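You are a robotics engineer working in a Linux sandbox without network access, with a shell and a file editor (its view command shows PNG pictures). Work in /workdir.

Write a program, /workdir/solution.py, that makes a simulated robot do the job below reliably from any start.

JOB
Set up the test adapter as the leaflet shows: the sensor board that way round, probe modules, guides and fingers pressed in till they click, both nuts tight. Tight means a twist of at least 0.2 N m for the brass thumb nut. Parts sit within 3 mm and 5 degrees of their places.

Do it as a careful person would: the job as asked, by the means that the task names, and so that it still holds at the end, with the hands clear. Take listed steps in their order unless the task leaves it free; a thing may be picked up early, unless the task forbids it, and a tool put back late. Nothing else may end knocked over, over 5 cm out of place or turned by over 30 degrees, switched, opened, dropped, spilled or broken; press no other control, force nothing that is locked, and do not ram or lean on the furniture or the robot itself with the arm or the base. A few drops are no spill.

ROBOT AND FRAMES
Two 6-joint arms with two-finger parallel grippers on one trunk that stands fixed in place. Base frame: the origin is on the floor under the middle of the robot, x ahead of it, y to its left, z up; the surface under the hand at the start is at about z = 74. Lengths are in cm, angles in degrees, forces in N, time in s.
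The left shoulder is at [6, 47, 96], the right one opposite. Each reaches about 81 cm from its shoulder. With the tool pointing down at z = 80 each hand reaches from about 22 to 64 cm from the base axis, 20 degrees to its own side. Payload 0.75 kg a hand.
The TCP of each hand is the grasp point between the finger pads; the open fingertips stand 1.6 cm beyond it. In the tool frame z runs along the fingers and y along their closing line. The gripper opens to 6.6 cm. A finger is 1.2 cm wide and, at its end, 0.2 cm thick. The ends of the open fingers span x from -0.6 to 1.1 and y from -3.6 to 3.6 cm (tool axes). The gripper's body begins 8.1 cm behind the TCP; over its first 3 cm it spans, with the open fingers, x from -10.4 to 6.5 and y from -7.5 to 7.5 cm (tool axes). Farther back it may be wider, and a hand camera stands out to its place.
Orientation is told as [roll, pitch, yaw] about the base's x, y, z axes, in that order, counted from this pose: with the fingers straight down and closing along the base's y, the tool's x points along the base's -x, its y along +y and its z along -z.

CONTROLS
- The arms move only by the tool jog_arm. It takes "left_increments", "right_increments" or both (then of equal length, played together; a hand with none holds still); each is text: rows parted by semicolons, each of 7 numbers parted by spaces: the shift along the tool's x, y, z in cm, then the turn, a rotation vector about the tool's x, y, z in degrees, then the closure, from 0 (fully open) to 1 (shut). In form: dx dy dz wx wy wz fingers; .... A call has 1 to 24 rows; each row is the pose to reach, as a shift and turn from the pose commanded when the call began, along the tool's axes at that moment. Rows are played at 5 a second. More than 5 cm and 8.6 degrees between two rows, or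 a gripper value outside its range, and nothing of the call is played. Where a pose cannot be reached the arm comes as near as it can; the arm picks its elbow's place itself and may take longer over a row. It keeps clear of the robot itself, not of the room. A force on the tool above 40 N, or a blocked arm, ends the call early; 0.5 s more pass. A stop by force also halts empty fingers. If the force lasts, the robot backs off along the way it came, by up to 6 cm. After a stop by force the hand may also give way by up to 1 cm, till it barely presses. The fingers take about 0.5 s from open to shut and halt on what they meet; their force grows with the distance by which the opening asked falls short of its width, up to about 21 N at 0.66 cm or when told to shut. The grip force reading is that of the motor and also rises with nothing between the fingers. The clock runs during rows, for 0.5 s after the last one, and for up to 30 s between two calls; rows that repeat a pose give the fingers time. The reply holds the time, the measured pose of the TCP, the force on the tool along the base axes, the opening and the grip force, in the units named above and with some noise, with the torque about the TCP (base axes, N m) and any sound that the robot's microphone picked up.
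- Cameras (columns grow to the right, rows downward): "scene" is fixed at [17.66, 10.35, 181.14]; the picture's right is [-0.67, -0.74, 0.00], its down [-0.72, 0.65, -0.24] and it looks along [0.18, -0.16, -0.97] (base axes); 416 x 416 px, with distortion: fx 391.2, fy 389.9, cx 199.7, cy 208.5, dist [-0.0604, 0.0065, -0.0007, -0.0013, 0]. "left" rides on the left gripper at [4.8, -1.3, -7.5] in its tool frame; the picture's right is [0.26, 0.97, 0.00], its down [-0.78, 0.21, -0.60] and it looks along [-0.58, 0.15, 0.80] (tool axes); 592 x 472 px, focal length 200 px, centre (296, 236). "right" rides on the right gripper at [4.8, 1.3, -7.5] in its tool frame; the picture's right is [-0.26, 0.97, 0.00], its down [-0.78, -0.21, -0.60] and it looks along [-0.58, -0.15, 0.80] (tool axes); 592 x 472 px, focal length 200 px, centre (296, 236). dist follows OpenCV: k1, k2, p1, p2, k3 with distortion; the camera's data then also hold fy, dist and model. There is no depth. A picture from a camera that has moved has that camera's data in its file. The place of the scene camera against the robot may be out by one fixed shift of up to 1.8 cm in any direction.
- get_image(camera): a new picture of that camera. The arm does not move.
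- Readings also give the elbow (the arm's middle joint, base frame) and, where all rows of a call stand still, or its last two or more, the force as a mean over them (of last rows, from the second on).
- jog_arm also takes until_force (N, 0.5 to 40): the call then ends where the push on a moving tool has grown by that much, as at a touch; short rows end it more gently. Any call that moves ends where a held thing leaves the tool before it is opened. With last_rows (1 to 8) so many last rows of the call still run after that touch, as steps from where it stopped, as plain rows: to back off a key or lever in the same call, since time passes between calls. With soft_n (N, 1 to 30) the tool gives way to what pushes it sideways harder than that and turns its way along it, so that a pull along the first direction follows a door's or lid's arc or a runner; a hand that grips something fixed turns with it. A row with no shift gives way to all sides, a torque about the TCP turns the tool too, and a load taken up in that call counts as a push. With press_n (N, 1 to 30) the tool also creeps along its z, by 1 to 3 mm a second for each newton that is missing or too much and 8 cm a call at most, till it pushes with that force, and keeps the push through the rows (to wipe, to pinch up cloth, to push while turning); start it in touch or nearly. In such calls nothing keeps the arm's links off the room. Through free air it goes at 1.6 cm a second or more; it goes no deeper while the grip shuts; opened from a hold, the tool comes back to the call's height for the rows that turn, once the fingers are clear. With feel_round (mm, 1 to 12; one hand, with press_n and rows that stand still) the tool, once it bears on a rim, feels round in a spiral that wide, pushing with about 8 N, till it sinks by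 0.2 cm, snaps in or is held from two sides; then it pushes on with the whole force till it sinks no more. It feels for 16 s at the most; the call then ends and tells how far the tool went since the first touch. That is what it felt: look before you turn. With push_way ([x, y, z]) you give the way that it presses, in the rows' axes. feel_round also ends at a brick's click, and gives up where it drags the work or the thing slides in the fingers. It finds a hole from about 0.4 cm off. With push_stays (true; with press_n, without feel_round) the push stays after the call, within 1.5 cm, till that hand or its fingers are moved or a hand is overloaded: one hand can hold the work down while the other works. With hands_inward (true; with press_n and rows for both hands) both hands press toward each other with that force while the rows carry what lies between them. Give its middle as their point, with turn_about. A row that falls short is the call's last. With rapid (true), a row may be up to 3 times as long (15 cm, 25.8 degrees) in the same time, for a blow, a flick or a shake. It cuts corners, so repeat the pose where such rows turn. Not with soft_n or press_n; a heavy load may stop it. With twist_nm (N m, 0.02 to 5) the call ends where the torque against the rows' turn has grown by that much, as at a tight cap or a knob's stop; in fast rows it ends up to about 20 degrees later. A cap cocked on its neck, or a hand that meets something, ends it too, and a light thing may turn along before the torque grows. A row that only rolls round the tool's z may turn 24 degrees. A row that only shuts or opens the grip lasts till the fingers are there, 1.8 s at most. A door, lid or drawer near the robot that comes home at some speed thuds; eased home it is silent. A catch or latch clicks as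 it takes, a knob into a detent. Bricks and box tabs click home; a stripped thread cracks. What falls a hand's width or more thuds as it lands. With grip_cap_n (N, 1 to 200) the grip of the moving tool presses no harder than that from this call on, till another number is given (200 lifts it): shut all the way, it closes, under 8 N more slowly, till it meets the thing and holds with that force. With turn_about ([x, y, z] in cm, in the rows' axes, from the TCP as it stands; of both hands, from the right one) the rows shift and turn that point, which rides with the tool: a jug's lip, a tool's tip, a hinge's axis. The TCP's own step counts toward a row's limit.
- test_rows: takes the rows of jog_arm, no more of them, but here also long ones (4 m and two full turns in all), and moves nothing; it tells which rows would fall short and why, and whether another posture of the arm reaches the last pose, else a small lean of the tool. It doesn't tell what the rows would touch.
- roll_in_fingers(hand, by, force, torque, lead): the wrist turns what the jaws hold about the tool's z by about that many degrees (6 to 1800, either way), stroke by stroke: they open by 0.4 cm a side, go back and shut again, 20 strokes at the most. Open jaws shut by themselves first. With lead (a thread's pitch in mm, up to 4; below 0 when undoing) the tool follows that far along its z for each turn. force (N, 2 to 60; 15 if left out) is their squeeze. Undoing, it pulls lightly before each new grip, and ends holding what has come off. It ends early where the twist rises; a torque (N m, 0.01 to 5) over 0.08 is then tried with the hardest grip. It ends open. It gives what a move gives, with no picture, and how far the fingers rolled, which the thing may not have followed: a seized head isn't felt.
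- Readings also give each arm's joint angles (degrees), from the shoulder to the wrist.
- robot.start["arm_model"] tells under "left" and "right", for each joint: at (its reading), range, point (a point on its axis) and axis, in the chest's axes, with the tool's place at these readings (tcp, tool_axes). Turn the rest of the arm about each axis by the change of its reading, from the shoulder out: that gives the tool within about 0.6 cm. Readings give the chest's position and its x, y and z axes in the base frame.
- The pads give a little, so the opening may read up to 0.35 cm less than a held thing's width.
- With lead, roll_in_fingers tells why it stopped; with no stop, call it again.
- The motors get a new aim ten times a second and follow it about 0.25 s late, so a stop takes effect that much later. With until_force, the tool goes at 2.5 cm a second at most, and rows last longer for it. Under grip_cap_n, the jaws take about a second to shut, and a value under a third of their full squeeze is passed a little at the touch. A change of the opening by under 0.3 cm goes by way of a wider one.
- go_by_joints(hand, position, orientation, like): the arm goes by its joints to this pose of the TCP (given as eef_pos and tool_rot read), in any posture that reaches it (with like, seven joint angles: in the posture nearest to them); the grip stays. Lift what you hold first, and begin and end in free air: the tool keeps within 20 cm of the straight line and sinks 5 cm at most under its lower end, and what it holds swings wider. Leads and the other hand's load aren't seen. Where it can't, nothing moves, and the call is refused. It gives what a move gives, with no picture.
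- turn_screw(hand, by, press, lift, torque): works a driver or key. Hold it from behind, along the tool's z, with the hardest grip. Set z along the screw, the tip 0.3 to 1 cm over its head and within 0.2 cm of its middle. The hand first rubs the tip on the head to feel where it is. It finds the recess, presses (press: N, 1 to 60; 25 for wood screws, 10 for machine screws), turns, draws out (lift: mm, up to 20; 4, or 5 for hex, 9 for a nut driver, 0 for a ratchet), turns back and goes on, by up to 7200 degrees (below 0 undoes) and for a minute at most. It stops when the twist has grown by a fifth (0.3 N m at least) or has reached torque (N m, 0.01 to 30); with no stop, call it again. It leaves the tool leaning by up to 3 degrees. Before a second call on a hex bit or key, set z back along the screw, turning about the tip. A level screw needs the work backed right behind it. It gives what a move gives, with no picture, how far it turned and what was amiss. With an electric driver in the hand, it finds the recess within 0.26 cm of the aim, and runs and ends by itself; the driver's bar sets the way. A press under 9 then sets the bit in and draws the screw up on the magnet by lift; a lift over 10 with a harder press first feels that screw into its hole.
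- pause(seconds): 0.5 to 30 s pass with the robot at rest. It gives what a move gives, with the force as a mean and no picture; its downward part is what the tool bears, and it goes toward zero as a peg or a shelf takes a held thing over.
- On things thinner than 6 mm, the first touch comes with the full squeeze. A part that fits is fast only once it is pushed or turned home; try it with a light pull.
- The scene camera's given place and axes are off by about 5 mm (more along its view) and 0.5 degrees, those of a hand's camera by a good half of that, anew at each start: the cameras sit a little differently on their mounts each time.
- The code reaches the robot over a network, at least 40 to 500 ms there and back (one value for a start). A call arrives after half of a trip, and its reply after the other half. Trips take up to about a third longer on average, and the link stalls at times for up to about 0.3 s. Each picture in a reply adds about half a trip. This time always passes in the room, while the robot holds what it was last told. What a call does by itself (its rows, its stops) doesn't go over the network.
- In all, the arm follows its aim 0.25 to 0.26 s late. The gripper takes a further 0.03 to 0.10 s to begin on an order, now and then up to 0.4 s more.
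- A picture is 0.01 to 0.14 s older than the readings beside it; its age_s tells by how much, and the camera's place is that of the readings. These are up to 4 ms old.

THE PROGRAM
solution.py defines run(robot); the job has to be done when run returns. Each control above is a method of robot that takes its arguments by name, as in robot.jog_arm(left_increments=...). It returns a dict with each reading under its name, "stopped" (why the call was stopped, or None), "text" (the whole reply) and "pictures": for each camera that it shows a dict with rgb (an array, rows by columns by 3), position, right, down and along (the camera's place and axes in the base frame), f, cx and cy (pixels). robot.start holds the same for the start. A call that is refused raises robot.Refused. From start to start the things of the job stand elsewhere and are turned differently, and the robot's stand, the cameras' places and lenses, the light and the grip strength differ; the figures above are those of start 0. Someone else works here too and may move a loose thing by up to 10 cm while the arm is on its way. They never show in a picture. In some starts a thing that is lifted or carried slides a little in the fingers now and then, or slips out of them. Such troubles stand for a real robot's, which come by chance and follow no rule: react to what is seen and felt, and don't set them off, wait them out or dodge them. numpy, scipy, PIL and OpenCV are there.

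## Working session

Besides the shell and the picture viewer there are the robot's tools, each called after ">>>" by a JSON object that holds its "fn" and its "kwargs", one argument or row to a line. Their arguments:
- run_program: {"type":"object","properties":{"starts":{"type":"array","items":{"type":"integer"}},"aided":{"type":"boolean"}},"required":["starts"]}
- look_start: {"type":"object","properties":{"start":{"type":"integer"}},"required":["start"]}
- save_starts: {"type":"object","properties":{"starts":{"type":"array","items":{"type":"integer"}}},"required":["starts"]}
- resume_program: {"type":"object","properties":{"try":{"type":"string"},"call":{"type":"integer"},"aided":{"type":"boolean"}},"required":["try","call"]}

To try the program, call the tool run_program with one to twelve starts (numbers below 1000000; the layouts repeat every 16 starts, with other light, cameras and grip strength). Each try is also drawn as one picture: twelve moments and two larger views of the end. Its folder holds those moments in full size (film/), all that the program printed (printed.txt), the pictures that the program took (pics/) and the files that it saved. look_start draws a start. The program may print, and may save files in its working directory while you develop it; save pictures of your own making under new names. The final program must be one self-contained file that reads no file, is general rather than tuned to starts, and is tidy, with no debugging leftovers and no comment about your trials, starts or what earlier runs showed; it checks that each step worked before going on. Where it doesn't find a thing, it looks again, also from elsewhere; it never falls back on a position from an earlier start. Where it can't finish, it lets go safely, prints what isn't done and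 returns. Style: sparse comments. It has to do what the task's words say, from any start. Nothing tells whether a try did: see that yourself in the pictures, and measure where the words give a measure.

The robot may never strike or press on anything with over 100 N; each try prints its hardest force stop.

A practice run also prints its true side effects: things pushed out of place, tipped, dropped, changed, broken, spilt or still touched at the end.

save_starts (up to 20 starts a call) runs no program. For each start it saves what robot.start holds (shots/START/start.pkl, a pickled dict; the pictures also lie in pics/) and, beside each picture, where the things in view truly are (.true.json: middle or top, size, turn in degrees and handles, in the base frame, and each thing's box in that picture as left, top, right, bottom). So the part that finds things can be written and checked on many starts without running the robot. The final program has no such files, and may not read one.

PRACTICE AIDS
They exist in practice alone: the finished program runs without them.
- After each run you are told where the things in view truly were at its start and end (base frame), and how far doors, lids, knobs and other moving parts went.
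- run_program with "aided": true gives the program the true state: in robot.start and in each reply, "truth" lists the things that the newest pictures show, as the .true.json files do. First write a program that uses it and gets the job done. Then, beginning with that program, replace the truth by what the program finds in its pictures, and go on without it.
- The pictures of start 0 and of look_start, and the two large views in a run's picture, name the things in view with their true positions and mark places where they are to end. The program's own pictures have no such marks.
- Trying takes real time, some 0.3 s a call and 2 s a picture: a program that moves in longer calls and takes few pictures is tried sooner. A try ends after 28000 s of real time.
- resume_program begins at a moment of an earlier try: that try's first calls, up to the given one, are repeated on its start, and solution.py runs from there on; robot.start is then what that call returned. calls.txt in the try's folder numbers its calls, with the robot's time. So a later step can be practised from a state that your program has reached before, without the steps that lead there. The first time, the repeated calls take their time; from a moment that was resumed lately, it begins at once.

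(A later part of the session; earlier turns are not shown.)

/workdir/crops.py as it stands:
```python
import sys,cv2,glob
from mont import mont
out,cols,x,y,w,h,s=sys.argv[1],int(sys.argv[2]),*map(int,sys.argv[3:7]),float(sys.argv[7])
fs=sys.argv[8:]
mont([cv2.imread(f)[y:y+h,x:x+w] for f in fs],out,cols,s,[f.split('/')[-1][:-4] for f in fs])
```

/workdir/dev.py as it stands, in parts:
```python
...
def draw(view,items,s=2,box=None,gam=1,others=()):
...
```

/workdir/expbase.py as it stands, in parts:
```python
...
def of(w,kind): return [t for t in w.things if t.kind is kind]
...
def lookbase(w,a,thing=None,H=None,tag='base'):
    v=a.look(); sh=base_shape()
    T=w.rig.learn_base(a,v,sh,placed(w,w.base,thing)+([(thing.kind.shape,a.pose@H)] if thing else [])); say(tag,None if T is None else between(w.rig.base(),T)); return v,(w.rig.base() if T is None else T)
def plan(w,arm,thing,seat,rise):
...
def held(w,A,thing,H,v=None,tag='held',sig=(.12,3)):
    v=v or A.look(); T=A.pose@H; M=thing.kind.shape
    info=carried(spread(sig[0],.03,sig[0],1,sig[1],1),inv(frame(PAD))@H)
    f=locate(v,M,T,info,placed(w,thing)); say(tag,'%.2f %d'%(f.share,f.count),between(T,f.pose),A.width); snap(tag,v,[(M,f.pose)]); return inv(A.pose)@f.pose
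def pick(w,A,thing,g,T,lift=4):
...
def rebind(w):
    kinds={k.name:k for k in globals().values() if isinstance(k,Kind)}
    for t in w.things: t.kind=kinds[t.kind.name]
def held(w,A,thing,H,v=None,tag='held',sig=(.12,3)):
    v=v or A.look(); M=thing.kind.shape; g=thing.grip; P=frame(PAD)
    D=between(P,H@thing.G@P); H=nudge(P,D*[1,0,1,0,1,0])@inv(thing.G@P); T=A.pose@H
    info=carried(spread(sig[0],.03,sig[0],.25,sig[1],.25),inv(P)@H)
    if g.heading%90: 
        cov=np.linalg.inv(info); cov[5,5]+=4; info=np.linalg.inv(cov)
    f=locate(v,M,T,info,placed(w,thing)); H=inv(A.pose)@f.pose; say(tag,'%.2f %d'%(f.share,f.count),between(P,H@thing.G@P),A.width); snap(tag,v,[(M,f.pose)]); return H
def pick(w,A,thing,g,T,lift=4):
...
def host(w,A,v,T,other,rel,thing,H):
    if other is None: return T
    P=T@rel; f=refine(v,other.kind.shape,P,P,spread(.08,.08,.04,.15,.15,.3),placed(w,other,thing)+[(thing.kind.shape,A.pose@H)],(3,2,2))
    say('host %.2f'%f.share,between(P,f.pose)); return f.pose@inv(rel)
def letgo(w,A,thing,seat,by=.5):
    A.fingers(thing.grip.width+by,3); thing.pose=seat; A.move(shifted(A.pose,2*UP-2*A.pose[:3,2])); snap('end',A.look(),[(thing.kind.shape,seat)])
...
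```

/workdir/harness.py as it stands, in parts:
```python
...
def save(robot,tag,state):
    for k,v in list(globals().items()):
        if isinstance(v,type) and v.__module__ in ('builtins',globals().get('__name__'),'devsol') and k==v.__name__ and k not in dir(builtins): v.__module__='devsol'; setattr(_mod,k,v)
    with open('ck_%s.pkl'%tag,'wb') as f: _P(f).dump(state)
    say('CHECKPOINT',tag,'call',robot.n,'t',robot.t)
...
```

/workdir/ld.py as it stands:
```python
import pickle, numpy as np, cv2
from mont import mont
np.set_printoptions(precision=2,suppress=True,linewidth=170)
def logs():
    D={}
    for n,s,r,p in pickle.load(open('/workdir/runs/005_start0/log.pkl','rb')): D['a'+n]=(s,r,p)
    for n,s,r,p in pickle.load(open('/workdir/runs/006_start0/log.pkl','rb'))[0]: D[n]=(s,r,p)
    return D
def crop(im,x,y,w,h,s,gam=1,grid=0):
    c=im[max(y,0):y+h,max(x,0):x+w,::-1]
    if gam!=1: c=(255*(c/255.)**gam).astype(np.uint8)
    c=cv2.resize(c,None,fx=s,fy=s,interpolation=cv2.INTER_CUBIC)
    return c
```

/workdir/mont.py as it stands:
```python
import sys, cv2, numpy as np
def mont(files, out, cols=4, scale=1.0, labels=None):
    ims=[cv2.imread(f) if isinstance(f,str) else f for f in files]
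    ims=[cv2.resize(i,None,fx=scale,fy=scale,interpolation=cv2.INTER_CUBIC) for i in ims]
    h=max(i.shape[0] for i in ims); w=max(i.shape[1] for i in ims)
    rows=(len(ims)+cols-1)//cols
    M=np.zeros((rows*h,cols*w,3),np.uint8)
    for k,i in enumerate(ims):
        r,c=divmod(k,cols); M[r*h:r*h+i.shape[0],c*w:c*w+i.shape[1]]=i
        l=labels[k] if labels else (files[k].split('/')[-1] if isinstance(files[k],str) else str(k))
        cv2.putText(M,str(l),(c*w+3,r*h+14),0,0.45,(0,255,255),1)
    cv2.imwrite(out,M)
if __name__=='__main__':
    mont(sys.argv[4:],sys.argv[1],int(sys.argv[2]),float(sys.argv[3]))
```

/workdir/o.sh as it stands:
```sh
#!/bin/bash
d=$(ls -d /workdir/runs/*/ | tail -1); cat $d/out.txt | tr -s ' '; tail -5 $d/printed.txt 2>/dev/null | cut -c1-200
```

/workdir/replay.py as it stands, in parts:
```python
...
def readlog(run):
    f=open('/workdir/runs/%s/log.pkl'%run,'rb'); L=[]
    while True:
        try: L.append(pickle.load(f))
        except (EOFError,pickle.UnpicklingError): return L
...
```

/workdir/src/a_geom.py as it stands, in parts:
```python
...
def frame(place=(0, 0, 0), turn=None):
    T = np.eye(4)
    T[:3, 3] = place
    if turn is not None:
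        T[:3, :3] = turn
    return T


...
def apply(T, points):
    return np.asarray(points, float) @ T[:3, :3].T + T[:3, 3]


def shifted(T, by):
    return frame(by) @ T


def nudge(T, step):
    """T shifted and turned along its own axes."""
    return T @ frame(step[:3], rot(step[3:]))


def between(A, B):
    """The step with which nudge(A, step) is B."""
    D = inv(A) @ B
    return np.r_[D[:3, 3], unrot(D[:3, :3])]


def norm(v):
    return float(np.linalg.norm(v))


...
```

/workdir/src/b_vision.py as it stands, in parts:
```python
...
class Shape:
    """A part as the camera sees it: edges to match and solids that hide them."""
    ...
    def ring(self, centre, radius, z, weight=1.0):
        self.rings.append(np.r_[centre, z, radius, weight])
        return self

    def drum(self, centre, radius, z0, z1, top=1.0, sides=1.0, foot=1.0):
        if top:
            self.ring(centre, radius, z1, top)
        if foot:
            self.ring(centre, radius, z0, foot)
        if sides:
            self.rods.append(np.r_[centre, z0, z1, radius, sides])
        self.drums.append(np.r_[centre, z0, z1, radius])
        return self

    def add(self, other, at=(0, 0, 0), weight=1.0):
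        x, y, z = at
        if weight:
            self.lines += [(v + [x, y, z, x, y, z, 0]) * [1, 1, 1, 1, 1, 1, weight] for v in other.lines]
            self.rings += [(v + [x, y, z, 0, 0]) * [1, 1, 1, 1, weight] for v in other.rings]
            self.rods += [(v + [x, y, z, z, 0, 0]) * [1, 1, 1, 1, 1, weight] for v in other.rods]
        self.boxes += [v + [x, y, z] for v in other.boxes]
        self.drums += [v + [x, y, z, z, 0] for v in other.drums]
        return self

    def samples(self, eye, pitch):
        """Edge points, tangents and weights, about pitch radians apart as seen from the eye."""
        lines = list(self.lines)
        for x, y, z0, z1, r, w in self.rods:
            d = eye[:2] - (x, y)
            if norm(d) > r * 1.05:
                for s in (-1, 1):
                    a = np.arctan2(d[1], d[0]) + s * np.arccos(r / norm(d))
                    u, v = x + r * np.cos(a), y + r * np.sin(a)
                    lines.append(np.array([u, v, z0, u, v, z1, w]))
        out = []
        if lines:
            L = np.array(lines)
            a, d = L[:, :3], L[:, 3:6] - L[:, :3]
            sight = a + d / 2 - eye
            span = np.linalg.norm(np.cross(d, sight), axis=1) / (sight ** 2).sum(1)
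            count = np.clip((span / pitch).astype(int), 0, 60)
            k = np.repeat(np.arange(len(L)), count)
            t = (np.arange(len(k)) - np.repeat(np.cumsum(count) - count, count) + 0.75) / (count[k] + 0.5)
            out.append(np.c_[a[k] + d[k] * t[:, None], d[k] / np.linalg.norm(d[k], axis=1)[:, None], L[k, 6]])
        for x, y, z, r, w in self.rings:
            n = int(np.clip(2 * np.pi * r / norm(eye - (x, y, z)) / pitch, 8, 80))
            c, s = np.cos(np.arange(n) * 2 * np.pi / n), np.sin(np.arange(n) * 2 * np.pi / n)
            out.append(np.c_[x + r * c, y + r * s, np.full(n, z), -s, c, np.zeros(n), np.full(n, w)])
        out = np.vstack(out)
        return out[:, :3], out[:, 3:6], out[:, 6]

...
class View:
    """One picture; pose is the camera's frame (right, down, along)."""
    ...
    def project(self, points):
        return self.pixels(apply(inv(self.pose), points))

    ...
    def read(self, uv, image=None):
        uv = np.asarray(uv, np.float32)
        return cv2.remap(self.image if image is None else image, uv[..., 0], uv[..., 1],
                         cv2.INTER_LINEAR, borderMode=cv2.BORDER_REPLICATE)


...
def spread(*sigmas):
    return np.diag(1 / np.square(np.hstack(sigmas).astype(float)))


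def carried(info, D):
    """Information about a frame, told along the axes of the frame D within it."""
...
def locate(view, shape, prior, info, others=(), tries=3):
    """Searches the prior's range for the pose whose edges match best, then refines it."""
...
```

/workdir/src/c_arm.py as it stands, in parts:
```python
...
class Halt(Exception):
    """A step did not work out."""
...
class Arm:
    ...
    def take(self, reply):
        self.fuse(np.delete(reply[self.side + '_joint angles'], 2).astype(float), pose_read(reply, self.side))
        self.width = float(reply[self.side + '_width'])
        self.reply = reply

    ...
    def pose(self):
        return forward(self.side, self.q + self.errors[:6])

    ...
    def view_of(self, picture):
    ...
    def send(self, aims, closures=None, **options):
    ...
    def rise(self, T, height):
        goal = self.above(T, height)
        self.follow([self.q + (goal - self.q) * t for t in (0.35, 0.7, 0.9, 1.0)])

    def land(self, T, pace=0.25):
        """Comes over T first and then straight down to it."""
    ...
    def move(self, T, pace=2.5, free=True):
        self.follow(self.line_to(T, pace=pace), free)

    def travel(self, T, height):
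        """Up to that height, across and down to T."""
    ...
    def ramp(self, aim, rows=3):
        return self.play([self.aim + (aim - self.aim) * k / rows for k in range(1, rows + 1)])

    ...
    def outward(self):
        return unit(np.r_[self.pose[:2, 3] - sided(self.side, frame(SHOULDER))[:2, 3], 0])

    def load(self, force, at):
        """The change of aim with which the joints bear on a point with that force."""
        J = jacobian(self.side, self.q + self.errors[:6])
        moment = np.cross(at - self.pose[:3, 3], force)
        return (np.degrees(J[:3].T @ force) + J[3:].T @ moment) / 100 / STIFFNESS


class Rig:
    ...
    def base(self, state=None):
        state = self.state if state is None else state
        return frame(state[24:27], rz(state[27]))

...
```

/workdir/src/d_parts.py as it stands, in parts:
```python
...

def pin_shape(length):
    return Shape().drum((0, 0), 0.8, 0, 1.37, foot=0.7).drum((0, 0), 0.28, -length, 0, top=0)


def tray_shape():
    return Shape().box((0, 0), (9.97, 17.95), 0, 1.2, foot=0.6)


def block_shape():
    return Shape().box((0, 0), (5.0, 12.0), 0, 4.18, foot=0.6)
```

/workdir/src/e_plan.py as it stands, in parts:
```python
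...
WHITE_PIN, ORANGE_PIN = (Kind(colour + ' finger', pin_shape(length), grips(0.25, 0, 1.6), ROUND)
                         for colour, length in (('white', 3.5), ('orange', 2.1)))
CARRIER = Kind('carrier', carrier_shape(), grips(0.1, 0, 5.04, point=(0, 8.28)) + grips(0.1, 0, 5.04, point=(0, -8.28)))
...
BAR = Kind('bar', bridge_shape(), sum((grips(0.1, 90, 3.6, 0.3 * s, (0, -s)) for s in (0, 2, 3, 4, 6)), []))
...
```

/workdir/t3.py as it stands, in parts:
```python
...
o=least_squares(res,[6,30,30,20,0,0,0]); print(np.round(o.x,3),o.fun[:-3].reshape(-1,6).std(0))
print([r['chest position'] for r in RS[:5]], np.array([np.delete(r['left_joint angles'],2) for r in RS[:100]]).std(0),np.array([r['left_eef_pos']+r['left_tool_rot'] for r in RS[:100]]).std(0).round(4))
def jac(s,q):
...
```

View /workdir/v/a.png

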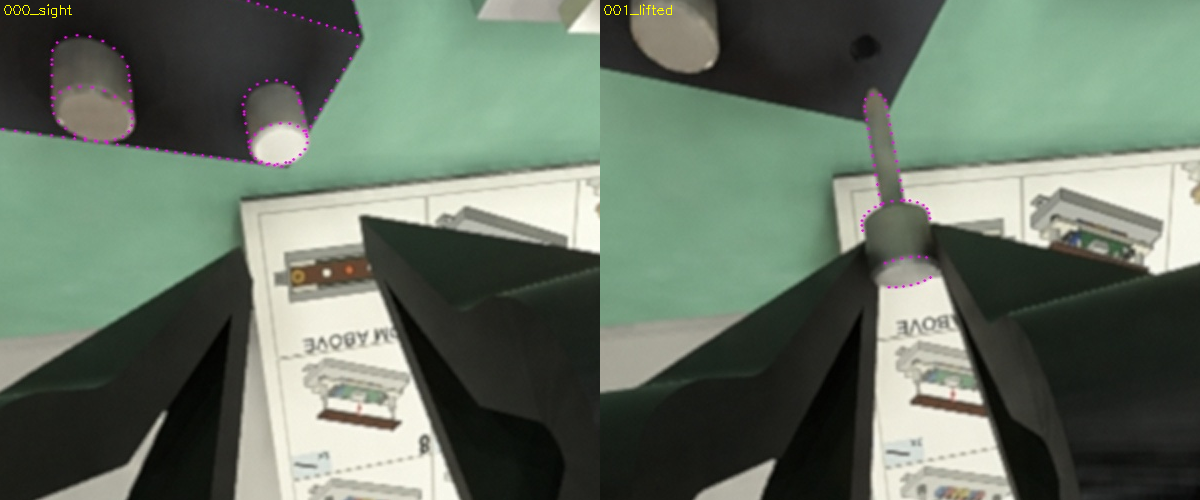

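```bash
cd /workdir && python3 - <<'EOF'
s=open('src/d_parts.py').read()
s=s.replace('''    return Shape().drum((0, 0), 0.8, 0, 1.37, foot=0.7).drum((0, 0), 0.28, -length, 0, top=0)
''','''    shape = Shape().drum((0, 0), 0.78, 0, 1.4, foot=0.7).drum((0, 0), 0.28, 0.4 - length, 0, top=0, foot=0)
    return shape.drum((0, 0), 0.15, -length, 0.4 - length, 0, 0, 0)
''').replace("(5.0, 12.0), 0, 4.18","(5.0, 12.0), 0, 4.2")
open('src/d_parts.py','w').write(s)
s=open('src/e_plan.py').read()
s=s.replace("(('white', 3.5), ('orange', 2.1))","(('white', 3.8), ('orange', 2.4))")
open('src/e_plan.py','w').write(s)
EOF
cat > exp.py <<'EOF'
def pinin(w,A,thing,seat,H,T1):
    entry=thing.kind.foot; g=thing.grip; bar=of(w,BAR)[0]; rel=frame((0,0,5.6))
    S=inv(w.rig.base())@T1@inv(g.pose)
    A.travel(shifted(T1,(entry+1.6)*UP),91); u=A.outward(); t=np.cross(UP,u); foot=np.array([0,0,-entry]); U=np.array([u,t,UP])
    def off(): return U@(apply(A.pose@H,foot)-apply(seat,foot))
    def st(): return '%s %s %s'%(off(),np.round(A.reply['right_ft_force']),between(seat,A.pose@H)[3:])
    bias=np.zeros(3)
    for k,d in enumerate(((0,0),(0,0),(-.1,0),(.1,0),(0,.1),(0,-.1),(-.2,0),(.2,0))):
        d=np.r_[d,0]
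        if k%2==0: v,T=lookbase(w,A,thing,H); seat=host(w,A,v,T,bar,rel,thing,H)@S; H=held(w,A,thing,H,v,'hover')
        goal=shifted(seat@inv(H),(d-bias)@U+(entry-.6)*UP)
        A.rise(goal,1.6); A.land(goal); say('land',d[:2],bias[:2],st()); e=(off()-d)*[1,1,0]; bias+=.7*e
        H2=held(w,A,thing,H,None,'landed')
        if off()[2]<entry-.4: break
    else: raise Halt('no')
    A.sounds=''
    for h in np.linspace(entry-1.3,.3,4):
        A.move(shifted(seat@inv(H),h*UP),.6,False); say('down %.2f'%h,st())
    held(w,A,thing,H,None,'low'); a0=A.aim.copy()
    for F in np.arange(3,20,2):
        A.ramp(a0+A.load(-F*UP,seat[:3,3]),2); say('   ',F,st())
        if A.sounds: break
    held(w,A,thing,H,None,'after'); letgo(w,A,thing,seat); say(A.sounds)
def run(robot):
    robot=Spy(robot); w,H,T1,seat=load(robot,'029_start0','pin'); L,A=w.L,w.A; rebind(w); B=w.rig.base()
    A.send([A.aim]); pinin(w,A,of(w,WHITE_PIN)[0],seat,H,T1)
    for pin,y in ((of(w,ORANGE_PIN)[0],0),(of(w,WHITE_PIN)[1],-4.2)):
        seat=w.rig.base()@frame((0,y,6.6)); c,g,T0,T1=plan(w,A,pin,seat,5); H=pick(w,A,pin,g,T0,5.5); pinin(w,A,pin,seat,H,T1)
    save(robot,'pins',w)
EOF
```

```text
(no output)
```

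>>> {"fn": "resume_program", "kwargs": {
  "try": "029_start0",
  "call": 331
}}

```text
start 0: the program crashed; ended at 748 s after 76 calls; force stops 0; side effects: ta finger1 is still touched; picture: runs/030_start0/film.png
truly, at the start (base frame, cm): white board carrier middle [38.7, 26.1, 75.8], turned -106.0 degrees; green sensor board middle [47.1, 23.7, 76.0], turned -106.0 degrees; brown bridge bar middle [54.7, 21.5, 75.7], turned -106.0 degrees; short black sleeve middle [43.7, -11.7, 74.9], turned -129.0 degrees; tall silver sleeve middle [43.5, -0.1, 75.5], turned -101.0 degrees; short black sleeve middle [50.0, 2.5, 74.9], turned -61.0 degrees; tall silver sleeve middle [39.8, -7.6, 75.5], turned -73.0 degrees; red probe module middle [46.1, -18.8, 76.1], turned -107.0 degrees; blue probe module middle [43.3, -28.0, 76.1], turned -107.0 degrees; yellow probe module middle [51.6, -20.5, 76.1], turned -107.0 degrees; yellow probe module middle [50.2, -25.1, 76.1], turned -107.0 degrees; red probe module middle [44.7, -23.4, 76.1], turned -107.0 degrees; blue probe module middle [41.9, -32.6, 76.1], turned -107.0 degrees; black board guide middle [48.9, -29.7, 75.7], turned -107.0 degrees; brass thumb nut middle [62.6, -40.3, 74.7], turned -94.0 degrees; black board guide middle [47.5, -34.3, 75.7], turned -107.0 degrees
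truly, at the end (base frame, cm): white board carrier middle [58.5, -4.3, 78.6], turned -90.0 degrees; green sensor board middle [58.5, -4.2, 79.6], turned -90.0 degrees; brown bridge bar middle [58.5, -4.3, 82.3], turned -90.0 degrees; tall silver sleeve middle [58.5, 5.3, 80.3], turned -102.0 degrees; tall silver sleeve middle [58.5, -13.7, 80.3], turned -77.0 degrees; red probe module middle [46.2, -18.9, 76.1], turned -106.0 degrees; blue probe module middle [43.5, -28.1, 76.1], turned -106.0 degrees; yellow probe module middle [51.7, -20.5, 76.1], turned -106.0 degrees; yellow probe module middle [50.4, -25.1, 76.1], turned -106.0 degrees; red probe module middle [44.8, -23.5, 76.1], turned -106.0 degrees; blue probe module middle [42.1, -32.7, 76.1], turned -106.0 degrees; black board guide middle [58.5, 2.6, 79.4], turned -91.0 degrees; brass thumb nut middle [58.5, -13.7, 83.5], turned -98.0 degrees; black board guide middle [58.5, -11.1, 79.3], turned -90.0 degrees; brass thumb nut middle [70.1, -35.4, 74.7], turned -105.0 degrees; white pressure finger middle [58.5, -0.1, 81.6], turned -91.0 degrees
Traceback (most recent call last):
  File "/workdir/exp.py", line 28, in run
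    seat=w.rig.base()@frame((0,y,6.6)); c,g,T0,T1=plan(w,A,pin,seat,5); H=pick(w,A,pin,g,T0,5.5); pinin(w,A,pin,seat,H,T1)
                                                                                                  ~~~~~^^^^^^^^^^^^^^^^^^^
  File "/workdir/exp.py", line 15, in pinin
    else: raise Halt('no')
          ^^^^^^^^^^^^^^^^
<run_path>.Halt: no
```

```bash
cd /workdir && ./o.sh | cut -c1-200; ls runs/030_start0/s
```

```text
base None
host 0.77 [ 0.11 -0.03 -0.01 -0.04 0.03 -0.06]
hover 0.81 35 [-0.06 0.01 -0.11 -0.01 1.03 0.01] 1.46
land [0 0] [0. 0.] [-0.09 -0.03 2.96] [1. 2. 4.] [-0.14 0.28 -0.1 ]
landed 0.85 36 [-0.07 0.01 -0.05 -0.05 2.91 0.04] 1.45
down 2.50 [-0.09 -0.01 2.32] [2. 1. 3.] [-0.11 0.18 -0. ]
down 1.77 [-0.06 -0.01 1.53] [1. 3. 2.] [-0.03 0.13 -0.06]
down 1.03 [-0.06 -0.02 0.81] [2. 2. 3.] [-0.04 0.11 -0.09]
down 0.30 [ 0. -0.01 0.11] [3. 4. 4.] [-0.01 0.02 -0.1 ]
low 0.82 19 [-0.06 -0. -0.05 -0.01 2.89 0.01] 1.45
 << 12 jog_arm None heard: snap
 3 [ 0.02 -0.06 0.05] [0. 0. 7.] [-0.11 -0.1 -0. ]
after 0.82 13 [-0.05 0.01 -0.07 -0.02 3.34 0.02] 1.45
snap
plan right orange finger cost 1.12 0 31 [ 17.92 40.71 84.83 -11.86 26.78 11.68] [39.81 57.25 42.98 -3.9 51.6 -0.28]
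sight finger stand 0.77 166 [-0.06 0.03 -0.02 -0.04 -0.03 -0.37]
grip 1.47 21.0 [ 0.02 -0.05 0.13 0.06 -0.01 -0.12] [ 0.03 -0.03 0.16 0.18 0.01 0.04]
lifted 0.76 23 [-0.14 -0. -0.12 0. -0.84 -0. ] 1.47
base [ 0.05 -0.05 -0.02 -0.04 -0.05 -0.01]
host 0.79 [ 0.03 0.01 -0.02 0. 0.06 0.09]
hover 0.70 21 [-0.16 0. -0.09 0. -0.43 -0. ] 1.47
land [0 0] [0. 0.] [-0.01 -0.02 1.78] [-6. -5. 4.] [ 0.02 0.02 -0.12]
landed 0.68 19 [-0.16 -0. -0.09 0.01 -0.47 -0. ] 1.47
down 1.10 [ 0.01 -0.01 1.27] [1. 2. 6.] [ 0.02 -0.09 -0.06]
down 0.83 [ 0.02 -0.01 0.9 ] [-7. -5. 4.] [ 0.01 0.02 -0.06]
down 0.57 [ 0.05 -0.02 0.78] [2. 2. 8.] [ 0.03 -0.14 -0.07]
down 0.30 [ 0.09 -0.01 0.76] [-1. -0. 9.] [ 0.04 -0.23 -0.07]
low 0.69 13 [-0.19 0. -0.06 0. -0.49 -0. ] 1.46
 3 [ 0.11 -0.02 0.47] [6. 5. 9.] [ 0.05 -0.48 -0.02]
 5 [ 0.07 -0.04 0.14] [-6. -5. 8.] [ 0.1 -0.18 -0.18]
 << 36 jog_arm None heard: snap
 7 [-0.02 -0.04 -0.06] [-3. -2. 8.] [ 0.24 0.13 -0.16]
after 0.94 11 [-0.16 -0. -0.11 0. -2.12 -0. ] 1.47
snap
plan right white finger cost 0.94 0 27 [19.94 46.27 72.41 -0.65 37.1 -6.79] [36.44 52.92 50.14 -1.66 52.73 -4.64]
sight finger stand 0.78 141 [-0.03 0.06 0.03 0.02 -0. -0.37]
grip 1.48 21.2 [ 0.15 0.14 0.17 0.09 -0.53 0.09] [ 0.15 0.12 0.19 0.25 -0.46 0.14]
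lifted 0.73 25 [-0.3 0. -0.12 -0. -1.7 0. ] 1.47
base [ 0.01 -0.01 -0.04 -0.01 -0.03 0. ]
host 0.88 [ 0.01 -0.04 0. -0. 0.03 0.17]
hover 0.81 27 [-0.3 0.01 -0.09 -0. -1.77 -0. ] 1.47
land [0 0] [0. 0.] [0.25 0.38 3.69] [6. 4. 9.] [ 0.11 -0.88 0.01]
landed 0.65 24 [-0.34 0. -0.08 -0. -0.22 0. ] 1.47
land [0 0] [0.17 0.27] [-0.01 -0.05 3.68] [2. 3. 8.] [ 0.4 -0.47 0.13]
landed 0.66 22 [-0.35 -0. -0.09 -0.01 0.82 0.01] 1.48
base [ 0.01 -0.03 -0.01 -0.01 -0.05 0.03]
host 0.83 [ 0.02 -0.04 0. 0.01 0.03 0.11]
hover 0.64 22 [-0.35 -0. -0.09 -0.01 0.42 0. ] 1.48
land [-0.1 0. ] [0.17 0.23] [0. 0.01 3.66] [ 5. 4. 10.] [ 0.17 -0.66 0.22]
landed 0.63 26 [-0.37 0. -0.04 -0.01 4.03 0.01] 1.48
land [0.1 0. ] [0.24 0.24] [ 0.11 -0.15 3.66] [-2. -1. 7.] [ 0. -0.78 -0.08]
landed 0.61 25 [-0.38 -0.01 -0.05 0. 5.31 0. ] 1.47
base [ 0.02 -0.04 -0.01 0.01 -0.04 -0.03]
host 0.84 [ 0.02 -0.02 -0.01 -0.01 0.04 0.11]
hover 0.59 24 [-0.38 -0.01 -0.05 0. 5.24 0. ] 1.47
land [0. 0.1] [0.24 0.13] [-0.07 0.13 3.68] [-0. 0. 7.] [ 0.21 -0.38 -0.11]
landed 0.69 28 [-0.36 -0. -0.03 0. 7.34 0. ] 1.47
land [ 0. -0.1] [0.2 0.15] [ 0.05 -0. 3.68] [0. 1. 7.] [ 0.4 -0.65 -0.2 ]
landed 0.71 28 [-0.36 -0. -0.03 -0. 7.07 0. ] 1.47
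base [ 0.01 -0.01 -0.01 0.02 -0.06 0. ]
host 0.84 [ 0.03 -0.06 -0.01 -0.01 0.04 0.11]
hover 0.70 28 [-0.36 -0. -0.03 -0. 7.02 0. ] 1.47
land [-0.2 0. ] [0.23 0.22] [-0.35 -0.01 3.65] [-2. -1. 8.] [ 0.17 -0.42 0.05]
landed 0.66 28 [-0.37 -0. -0.03 0.01 9.21 -0. ] 1.47
land [0.2 0. ] [0.13 0.22] [ 0.12 -0.02 3.66] [-4. -2. 7.] [ 0.04 -0.22 0.03]
landed 0.66 28 [-0.35 -0. -0.04 -0. 7.7 0. ] 1.47
                                                                                                  ~~~~~^^^^^^^^^^^^^^^^^^^
  File "/workdir/exp.py", line 15, in pinin
    else: raise Halt('no')
          ^^^^^^^^^^^^^^^^
<run_path>.Halt: no
000_hover.jpg
001_landed.jpg
002_low.jpg
003_after.jpg
004_end.jpg
005_sight.jpg
006_lifted.jpg
007_hover.jpg
008_landed.jpg
009_low.jpg
010_after.jpg
011_end.jpg
012_sight.jpg
013_lifted.jpg
014_hover.jpg
015_landed.jpg
016_landed.jpg
017_hover.jpg
018_landed.jpg
019_landed.jpg
020_hover.jpg
021_landed.jpg
022_landed.jpg
023_hover.jpg
024_landed.jpg
025_landed.jpg
```

```bash
cd /workdir; python3 crops.py v/a.png 3 392 150 400 400 1.3 runs/030_start0/s/{000,007,013,014,015,016}*
```

```text
(no output)
```

View /workdir/v/a.png

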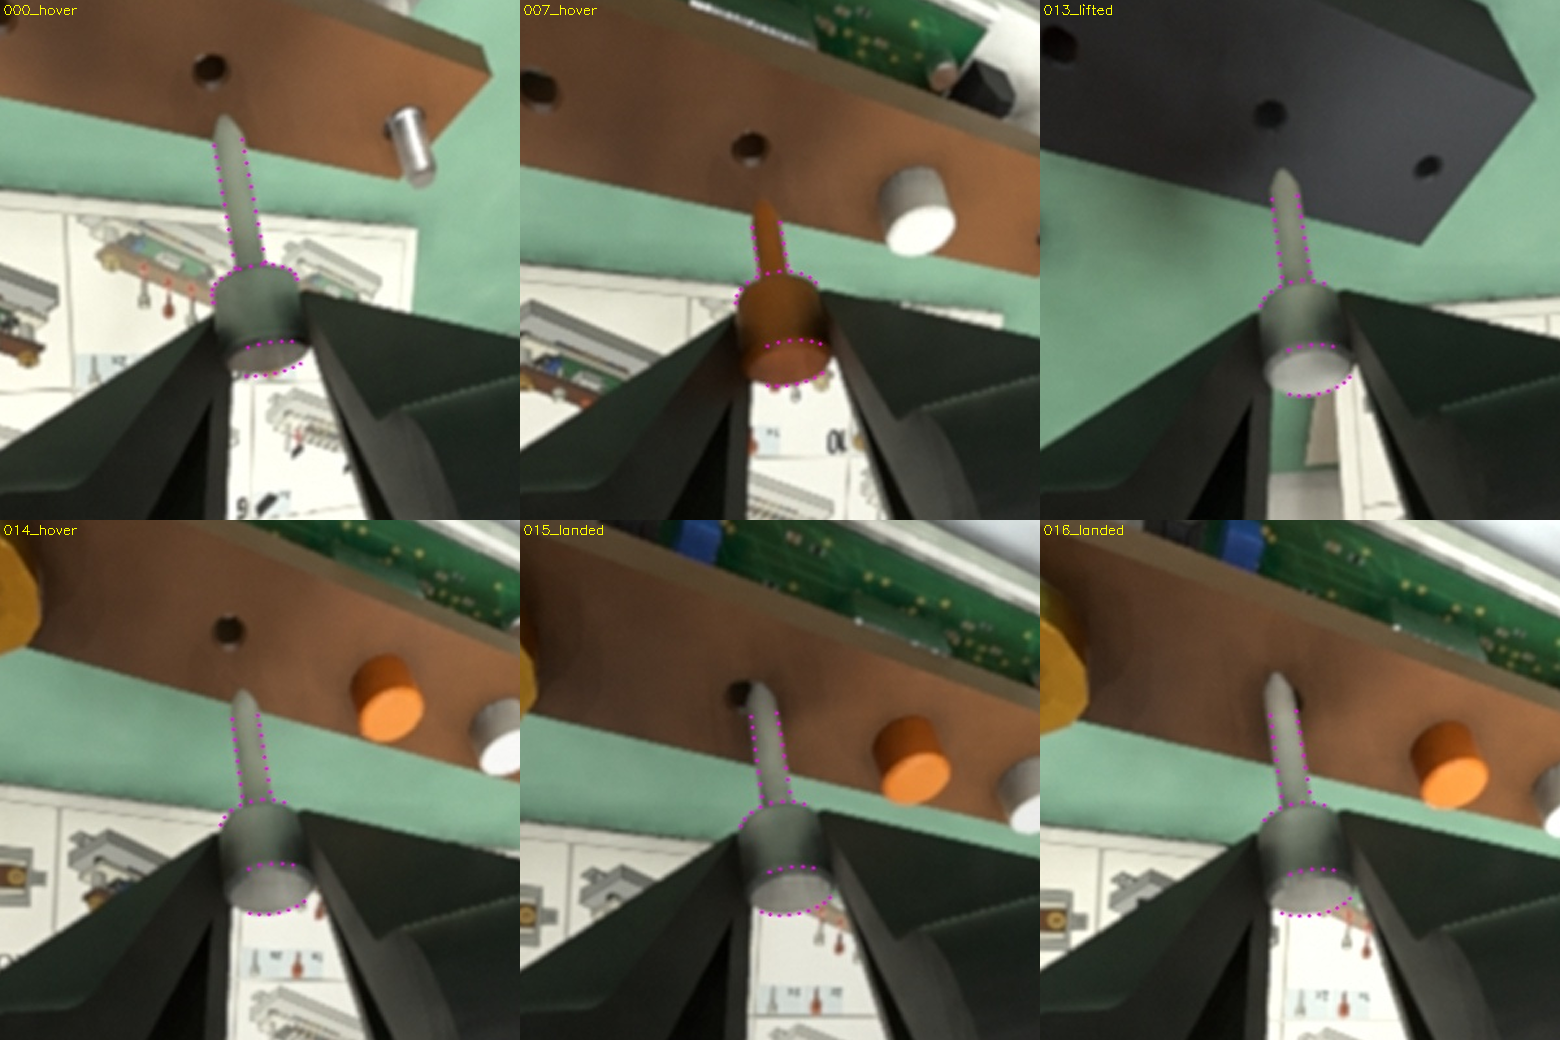

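```bash
cd /workdir && cat replay.py calib.py dev.py | head -90; python3 crops.py v/a.png 3 530 210 90 90 5 runs/030_start0/s/{000,007,014}*
```

```text
import pickle,os,sys
def readlog(run):
    f=open('/workdir/runs/%s/log.pkl'%run,'rb'); L=[]
    while True:
        try: L.append(pickle.load(f))
        except (EOFError,pickle.UnpicklingError): return L
class Done(BaseException): pass
class Fake:
    class Refused(Exception): pass
    def __init__(s,run): s.L=readlog(run); s.start=s.L[0][2]; s.k=0
    def __getattr__(s,name):
        def call(**kw):
            s.k+=1
            if s.k>=len(s.L): raise Done()
            n,k,r=s.L[s.k]; assert n==name,(s.k,n,name)
            if 'refused' in r: raise s.Refused(r['refused'])
            return r
        return call
from dev import *
def fit_params(make,P,free,obs,iters=6,reach=2.5,verbose=True,others=None):
    """obs: list of [view,T]; optimises the free params and all poses."""
    P=dict(P)
    for it in range(iters):
        sh=make(P); shs=[make({**P,k:P[k]+1e-5}) for k in free]
        n=len(free); H=np.eye(n)*1e-1; g=np.zeros(n); keepd=[]
        for o in obs:
            view,T=o[0],o[1]
            eye=apply(inv(T),view.pose[:3,3]); C=inv(view.pose)@T
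            p,t,w=sh.samples(eye,3/view.focal[0]); loc=apply(C,p)
            keep=(loc[:,2]>1.5)&view.sees(view.pixels(loc))&~sh.hides(eye,p,-0.025)
            ps=[s.samples(eye,3/view.focal[0])[0] for s in shs]
            if any(len(x)!=len(p) for x in ps) or keep.sum()<10: keepd.append(None); continue
            p0=p[keep]; uv,nr=edge_normals(view,C,p0,t[keep]); off,st=edge_offsets(view,uv,nr,reach)
            J=edge_jacobian(view,C,p0,nr)
            K=np.array([((view.pixels(apply(C,x[keep]))-uv)*nr).sum(1)/1e-5 for x in ps]).T
            W=w[keep]*st/(1+(off/(reach/2.5))**2)**2
            A=J.T@(J*W[:,None])+np.eye(6)*1e-2; B=J.T@(K*W[:,None]); b=J.T@(W*off); Ai=np.linalg.inv(A)
            H+=K.T@(K*W[:,None])-B.T@Ai@B; g+=K.T@(W*off)-B.T@Ai@b; keepd.append((Ai,B,b))
        d=np.linalg.solve(H,g)
        for k,x in zip(free,d): P[k]+=x
        for o,kd in zip(obs,keepd):
            if kd: o[1]=nudge(o[1],kd[0]@(kd[2]-kd[1]@d))
    if verbose: print({k:'%.3f~%.3f'%(P[k],s) for k,s in zip(free,np.sqrt(np.diag(np.linalg.inv(H))))})
    return P
def cam_prior(view,T,own=(0.5,0.5,0.2,0.2,0.2,1),pos=0.8,ang=3.5):
    D=inv(view.pose@frame((0,0,9)))@T
    cov=np.linalg.inv(carried(spread([pos]*3,[ang]*3),D))+np.diag(np.square(own))
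    return np.linalg.inv(cov)
def toolpose(r,s): return frame(r[s+'_eef_pos'],Rotation.from_euler('xyz',r[s+'_tool_rot'],degrees=True).as_matrix()@DOWN)
class R0: start=pickle.load(open('/workdir/shots/0/start.pkl','rb'))
_A={}
def view0(D,n):
    s,r,p=D[n]
    if s not in _A:
        _A[s]=Arm(R0,s); st=pickle.load(open('/workdir/rig0.pkl','rb'))[0]; _A[s].errors=st[:12] if s=='left' else st[12:24]
    _A[s].take(r); return _A[s].view_of(p)
def multi(make,P,T,views,stages,pos=.12,ang=.3):
    """one shared pose start; per-view poses tied to it by a prior"""
    from scipy.optimize import least_squares
    for free,reach in stages:
        for it in range(5):
            sh=make(P); shs=[make({**P,k:P[k]+1e-5}) for k in free]; n=len(free); H=np.eye(n+3)*.3; g=np.zeros(n+3)
            for view in views:
                eye=apply(inv(T),view.pose[:3,3]); C=inv(view.pose)@T
                p,t,w=sh.samples(eye,3/view.focal[0]); loc=apply(C,p)
                keep=(loc[:,2]>1.5)&view.sees(view.pixels(loc))&~sh.hides(eye,p,-0.025)
                ps=[s.samples(eye,3/view.focal[0])[0] for s in shs]
                if any(len(x)!=len(p) for x in ps) or keep.sum()<10: continue
                p0=p[keep]; uv,nr=edge_normals(view,C,p0,t[keep]); off,st=edge_offsets(view,uv,nr,reach)
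                J=edge_jacobian(view,C,p0,nr)
                K=np.c_[np.array([((view.pixels(apply(C,x[keep]))-uv)*nr).sum(1)/1e-5 for x in ps]).T.reshape(len(uv),n),J[:,[0,1,5]]]
                W=w[keep]*st/(1+(off/(reach/2.2))**2)**2
                A=J.T@(J*W[:,None])+spread([pos]*3,[ang]*3)*8; B=J.T@(K*W[:,None]); b=J.T@(W*off); Ai=np.linalg.inv(A)
                H+=K.T@(K*W[:,None])-B.T@Ai@B; g+=K.T@(W*off)-B.T@Ai@b
            d=np.linalg.solve(H,g); P={**P,**{k:P[k]+x for k,x in zip(free,d)}}; T=nudge(T,np.array([d[n],d[n+1],0,0,0,d[n+2]]))
    print(' '.join('%s=%.2f~%.2f'%(k,P[k],s) for k,s in zip(free,np.sqrt(np.diag(np.linalg.inv(H))))),T[:3,3],'%.2f'%yaw_of(T))
    return P,T
import glob, numpy as np
np.set_printoptions(precision=2,suppress=True,linewidth=170)
for _f in sorted(glob.glob('/workdir/src/*.py')): exec(compile(open(_f).read(),_f,'exec'))
from ld import *
def draw(view,items,s=2,box=None,gam=1,others=()):
    im=view.rgb[:,:,::-1]
    if gam!=1: im=(255*(im/255.)**gam).astype(np.uint8)
    x0,y0,w,h=box or (0,0,im.shape[1],im.shape[0])
    im=cv2.resize(im[y0:y0+h,x0:x0+w],None,fx=s,fy=s,interpolation=cv2.INTER_CUBIC)
    for k,(shape,T) in enumerate(items):
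        p,t,w=visible_edges(view,shape,T,others,pitch=3)
        for u in (view.project(apply(T,p))+0.5-[x0,y0])*s-0.5:
            cv2.circle(im,(int(round(u[0]*16)),int(round(u[1]*16))),10,[(0,0,255),(255,0,255),(0,255,255),(255,255,0)][k%4],-1,cv2.LINE_AA,4)
```

View /workdir/v/a.png

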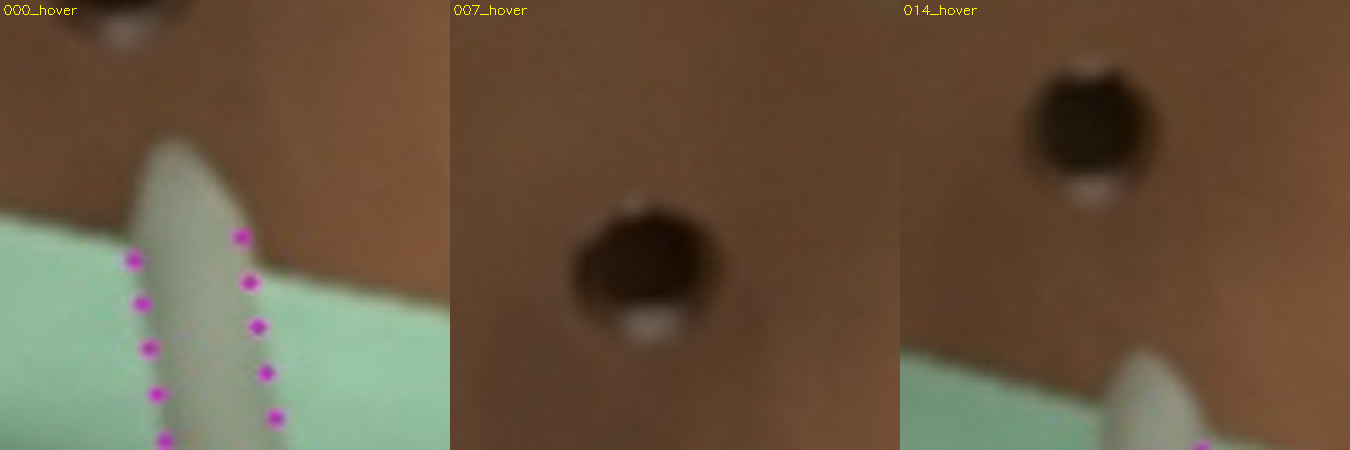

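```bash
cd /workdir && python3 - <<'EOF'
s=open('src/b_vision.py').read()
s=s.replace('''    def drum(self, centre, radius, z0, z1, top=1.0, sides=1.0, foot=1.0):
        if top:
            self.ring(centre, radius, z1, top)
        if foot:
            self.ring(centre, radius, z0, foot)
        if sides:
            self.rods.append(np.r_[centre, z0, z1, radius, sides])
''','''    def drum(self, centre, radius, z0, z1, top=1.0, sides=1.0, foot=1.0, flare=0.0):
        if top:
            self.ring(centre, radius + flare, z1, top)
        if foot:
            self.ring(centre, radius, z0, foot)
        if sides:
            self.rods.append(np.r_[centre, z0, z1, radius, flare, sides])
''')
s=s.replace("self.rods += [(v + [x, y, z, z, 0, 0]) * [1, 1, 1, 1, 1, weight] for v in other.rods]","self.rods += [(v + [x, y, z, z, 0, 0, 0]) * [1, 1, 1, 1, 1, 1, weight] for v in other.rods]")
s=s.replace('''        for x, y, z0, z1, r, w in self.rods:
            d = eye[:2] - (x, y)
            if norm(d) > r * 1.05:
                for s in (-1, 1):
                    a = np.arctan2(d[1], d[0]) + s * np.arccos(r / norm(d))
                    u, v = x + r * np.cos(a), y + r * np.sin(a)
                    lines.append(np.array([u, v, z0, u, v, z1, w]))
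''','''        for x, y, z0, z1, r, flare, w in self.rods:
            d, level = eye[:2] - (x, y), r + flare * (eye[2] - z0) / (z1 - z0)
            if norm(d) > abs(level) * 1.05:
                for s in (-1, 1):
                    a = np.arctan2(d[1], d[0]) + s * np.arccos(level / norm(d))
                    out = np.array([np.cos(a), np.sin(a)])
                    lines.append(np.r_[(x, y) + r * out, z0, (x, y) + (r + flare) * out, z1, w])
''')
open('src/b_vision.py','w').write(s)
s=open('src/d_parts.py').read()
a=s.index('def pin_shape'); b=s.index('def tray_shape')
s=s[:a]+'''def pin_shape(length):
    shape = Shape().drum((0, 0), 0.78, 0, 1.4, foot=0.7).drum((0, 0), 0.28, 0.55 - length, 0, top=0, foot=0)
    return shape.drum((0, 0), 0.1, -length, 0.55 - length, top=0, sides=2.0, foot=1.0, flare=0.18)


'''+s[b:]
open('src/d_parts.py','w').write(s)
EOF
cat > t18.py <<'EOF'
exec(open('harness.py').read()); exec(open('expbase.py').read())
import replay, calib
L=replay.readlog('030_start0'); w,H,T1,seat=load(None,'029_start0','pin'); rebind(w); A=w.A
pin=of(w,WHITE_PIN)[0]
obs=[]; ims=[]
pics=[(i,r) for i,(n,k,r) in enumerate(L) if n=='get_image']
print([i for i,_ in pics])
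def tipview(j,g,x):
    i,r=pics[j]; A.take([q for n,k,q in L[:i] if n=='jog_arm'][-1]); v=A.view_of(r['pictures']['right'])
    P=frame(PAD); H=nudge(P,np.array([x,0,-.1,0,0,0]))@inv(g.pose@P); T=A.pose@H
    info=carried(spread(.12,.03,.12,.25,4,.25),inv(P)@H)
    f=locate(v,WHITE_PIN.shape,T,info); H=inv(A.pose)@f.pose
    tip=apply(inv(w.rig.base()),apply(f.pose,(0,0,-3.8)))
    print(j,'%.2f %d'%(f.share,f.count),between(P,H@g.pose@P),tip,np.sqrt(np.diag(np.linalg.inv(carried(f.info,frame((0,0,-3.8)))))))
    obs.append([v,f.pose]); u=v.project(apply(f.pose,(0,0,-2))).astype(int)
    ims.append(calib.draw(v,[(WHITE_PIN.shape,f.pose)],4,(u[0]-30,u[1]-45,60,110)))
G={g.tilt:g for g in WHITE_PIN.grips}
tipview(0,G[39],-.06)
for j in (13,14,15,16,17,18,19,21,22): tipview(j,G[27],-.3)
cv2.imwrite('v/a.png',np.vstack([np.hstack(ims[:5]),np.hstack(ims[5:])]))
EOF
python3 t18.py
```

```text
[3, 6, 11, 13, 16, 19, 23, 25, 28, 33, 37, 40, 43, 47, 49, 52, 55, 56, 59, 62, 63, 66, 69, 70, 73, 76]
0 0.81 44 [-0.07  0.01 -0.09 -0.02  1.28  0.02] [-0.27  4.05  8.27] [0.09 0.02 0.05 0.22 1.   0.25]
13 0.75 33 [-0.35  0.01 -0.1  -0.04  0.78  0.02] [  4.42 -22.19   4.  ] [0.07 0.02 0.05 0.23 0.79 0.25]
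14 0.76 33 [-0.32  0.01 -0.08 -0.02 -0.    0.  ] [ 0.17 -4.08  8.47] [0.07 0.02 0.06 0.23 0.91 0.25]
15 0.73 37 [-0.37  0.01 -0.09 -0.05  4.55  0.02] [-0.34 -4.03  6.56] [0.09 0.02 0.05 0.23 1.   0.25]
16 0.69 34 [-0.29  0.   -0.12  0.    5.01 -0.  ] [-0.41 -4.65  6.53] [0.07 0.02 0.05 0.23 0.82 0.25]
17 0.66 32 [-0.31  0.   -0.12  0.    5.31 -0.  ] [-0.4  -4.65  6.55] [0.07 0.02 0.05 0.23 0.95 0.25]
18 0.64 31 [-0.3   0.   -0.13  0.    7.07 -0.  ] [-0.43 -4.64  6.51] [0.08 0.02 0.05 0.24 0.94 0.25]
19 0.58 29 [-0.32 -0.   -0.11  0.03  8.37 -0.02] [-0.35 -4.76  6.49] [0.12 0.02 0.04 0.24 1.1  0.25]
21 0.61 32 [-0.39  0.01 -0.09 -0.   11.84 -0.  ] [-0.55 -4.51  6.52] [0.08 0.02 0.04 0.23 1.   0.25]
22 0.64 34 [-0.39  0.01 -0.09 -0.01 12.45  0.  ] [-0.42 -4.6   6.52] [0.08 0.02 0.04 0.23 0.97 0.25]
```

View /workdir/v/a.png

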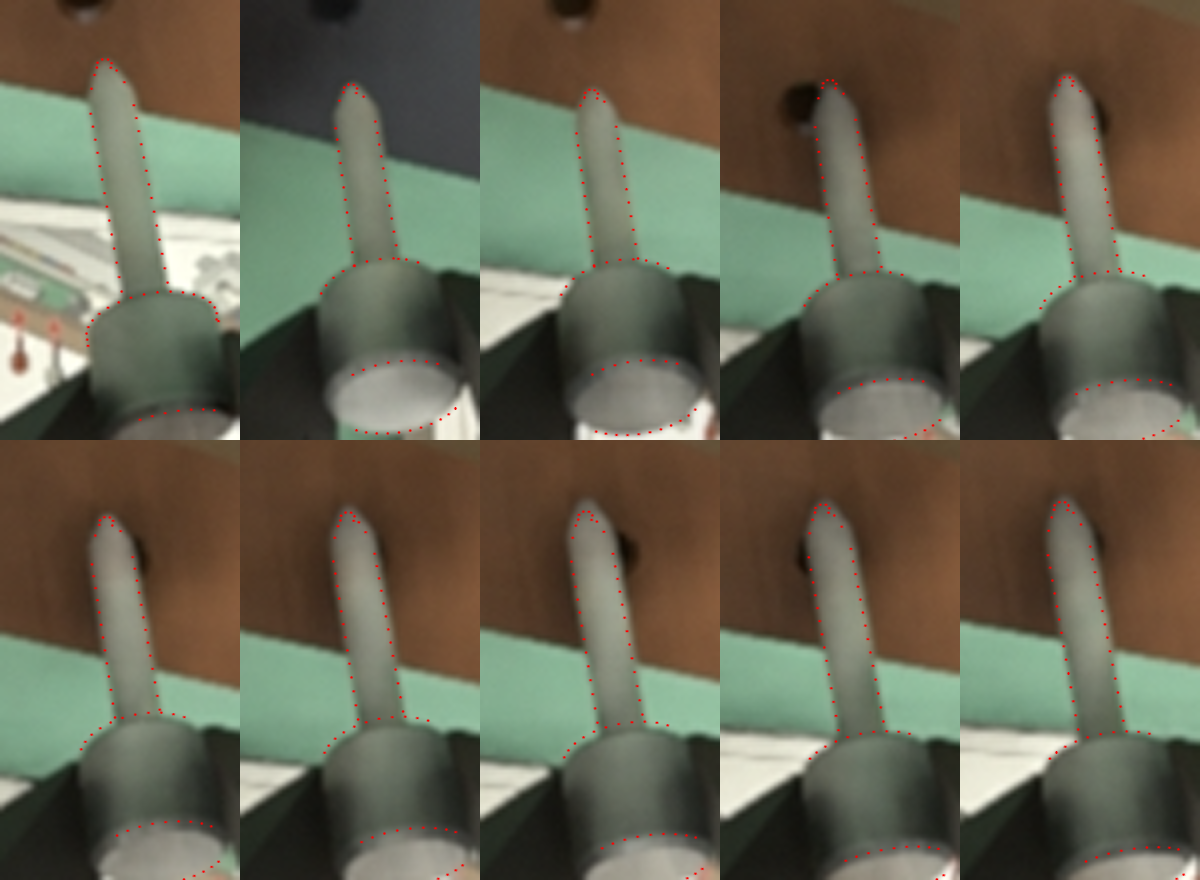

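```bash
cd /workdir; cat > t19.py <<'EOF'
from dev import *
import pickle
ims=[]
for s in range(16):
    st=pickle.load(open('shots/%d/start.pkl'%s,'rb')); v=View(st['pictures']['scene'])
    X,Y=np.meshgrid(np.arange(95,15,-.25),np.arange(55,-65,-.25),indexing='ij')
    im=v.read(v.project(np.stack([X,Y,X*0+75],-1)),v.rgb)
    im=cv2.putText(im[:,:,::-1].copy(),str(s),(5,20),0,.7,(0,255,255),2); ims.append(im)
    print(s,v.pose[:3,3],v.focal,np.round(st['left_eef_pos']),np.round(st['right_eef_pos']))
cv2.imwrite('v/a.png',np.vstack([np.hstack(ims[k:k+4]) for k in range(0,16,4)]))
EOF
python3 t19.py
```

```text
0 [ 17.66  10.35 181.14] [391.2 389.9] [ 34.   7. 100.] [ 34. -25. 110.]
1 [  9.79 -57.   166.  ] [394.6 393.3] [ 28.   5. 106.] [ 35. -33. 105.]
2 [ 19.4  -46.85 169.97] [396.9 395.6] [ 29.   1. 104.] [ 34. -25. 107.]
3 [ 25.04   9.87 184.39] [387.4 386.1] [35.  1. 99.] [ 34. -25. 109.]
4 [  6.56  -2.25 184.12] [436.5 435. ] [ 35.   2. 102.] [ 36. -33. 106.]
5 [ 27.02  16.59 182.46] [393.7 392.4] [35.  1. 99.] [ 40. -38. 106.]
6 [ 28.32 -20.94 186.5 ] [413.  411.6] [35.  2. 99.] [ 29. -20. 111.]
7 [ 10.09 -11.53 182.04] [378.4 377.1] [ 29.   1. 104.] [ 43. -42. 109.]
8 [ 11.41  22.94 184.93] [403.5 402.2] [ 35.   5. 100.] [ 33. -25. 104.]
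9 [ 23.73   1.17 185.15] [372.  370.7] [ 28.   5. 106.] [ 44. -32. 104.]
10 [ 23.81  12.48 181.28] [360.  358.8] [35.  2. 99.] [ 33. -26. 112.]
11 [  3.77  26.17 219.36] [531.9 530.1] [ 35.   5. 102.] [ 42. -35. 102.]
12 [ 23.21   1.05 188.36] [387.2 385.9] [ 35.   0. 100.] [ 36. -34. 111.]
13 [ 24.49  16.5  182.98] [384.3 383. ] [35.  1. 99.] [ 41. -40. 108.]
14 [  0.85   5.75 212.81] [497.5 495.9] [ 35.   4. 103.] [ 35. -38. 104.]
15 [  2.65   2.98 215.21] [538.3 536.5] [ 35.   6. 103.] [ 39. -37. 111.]
```

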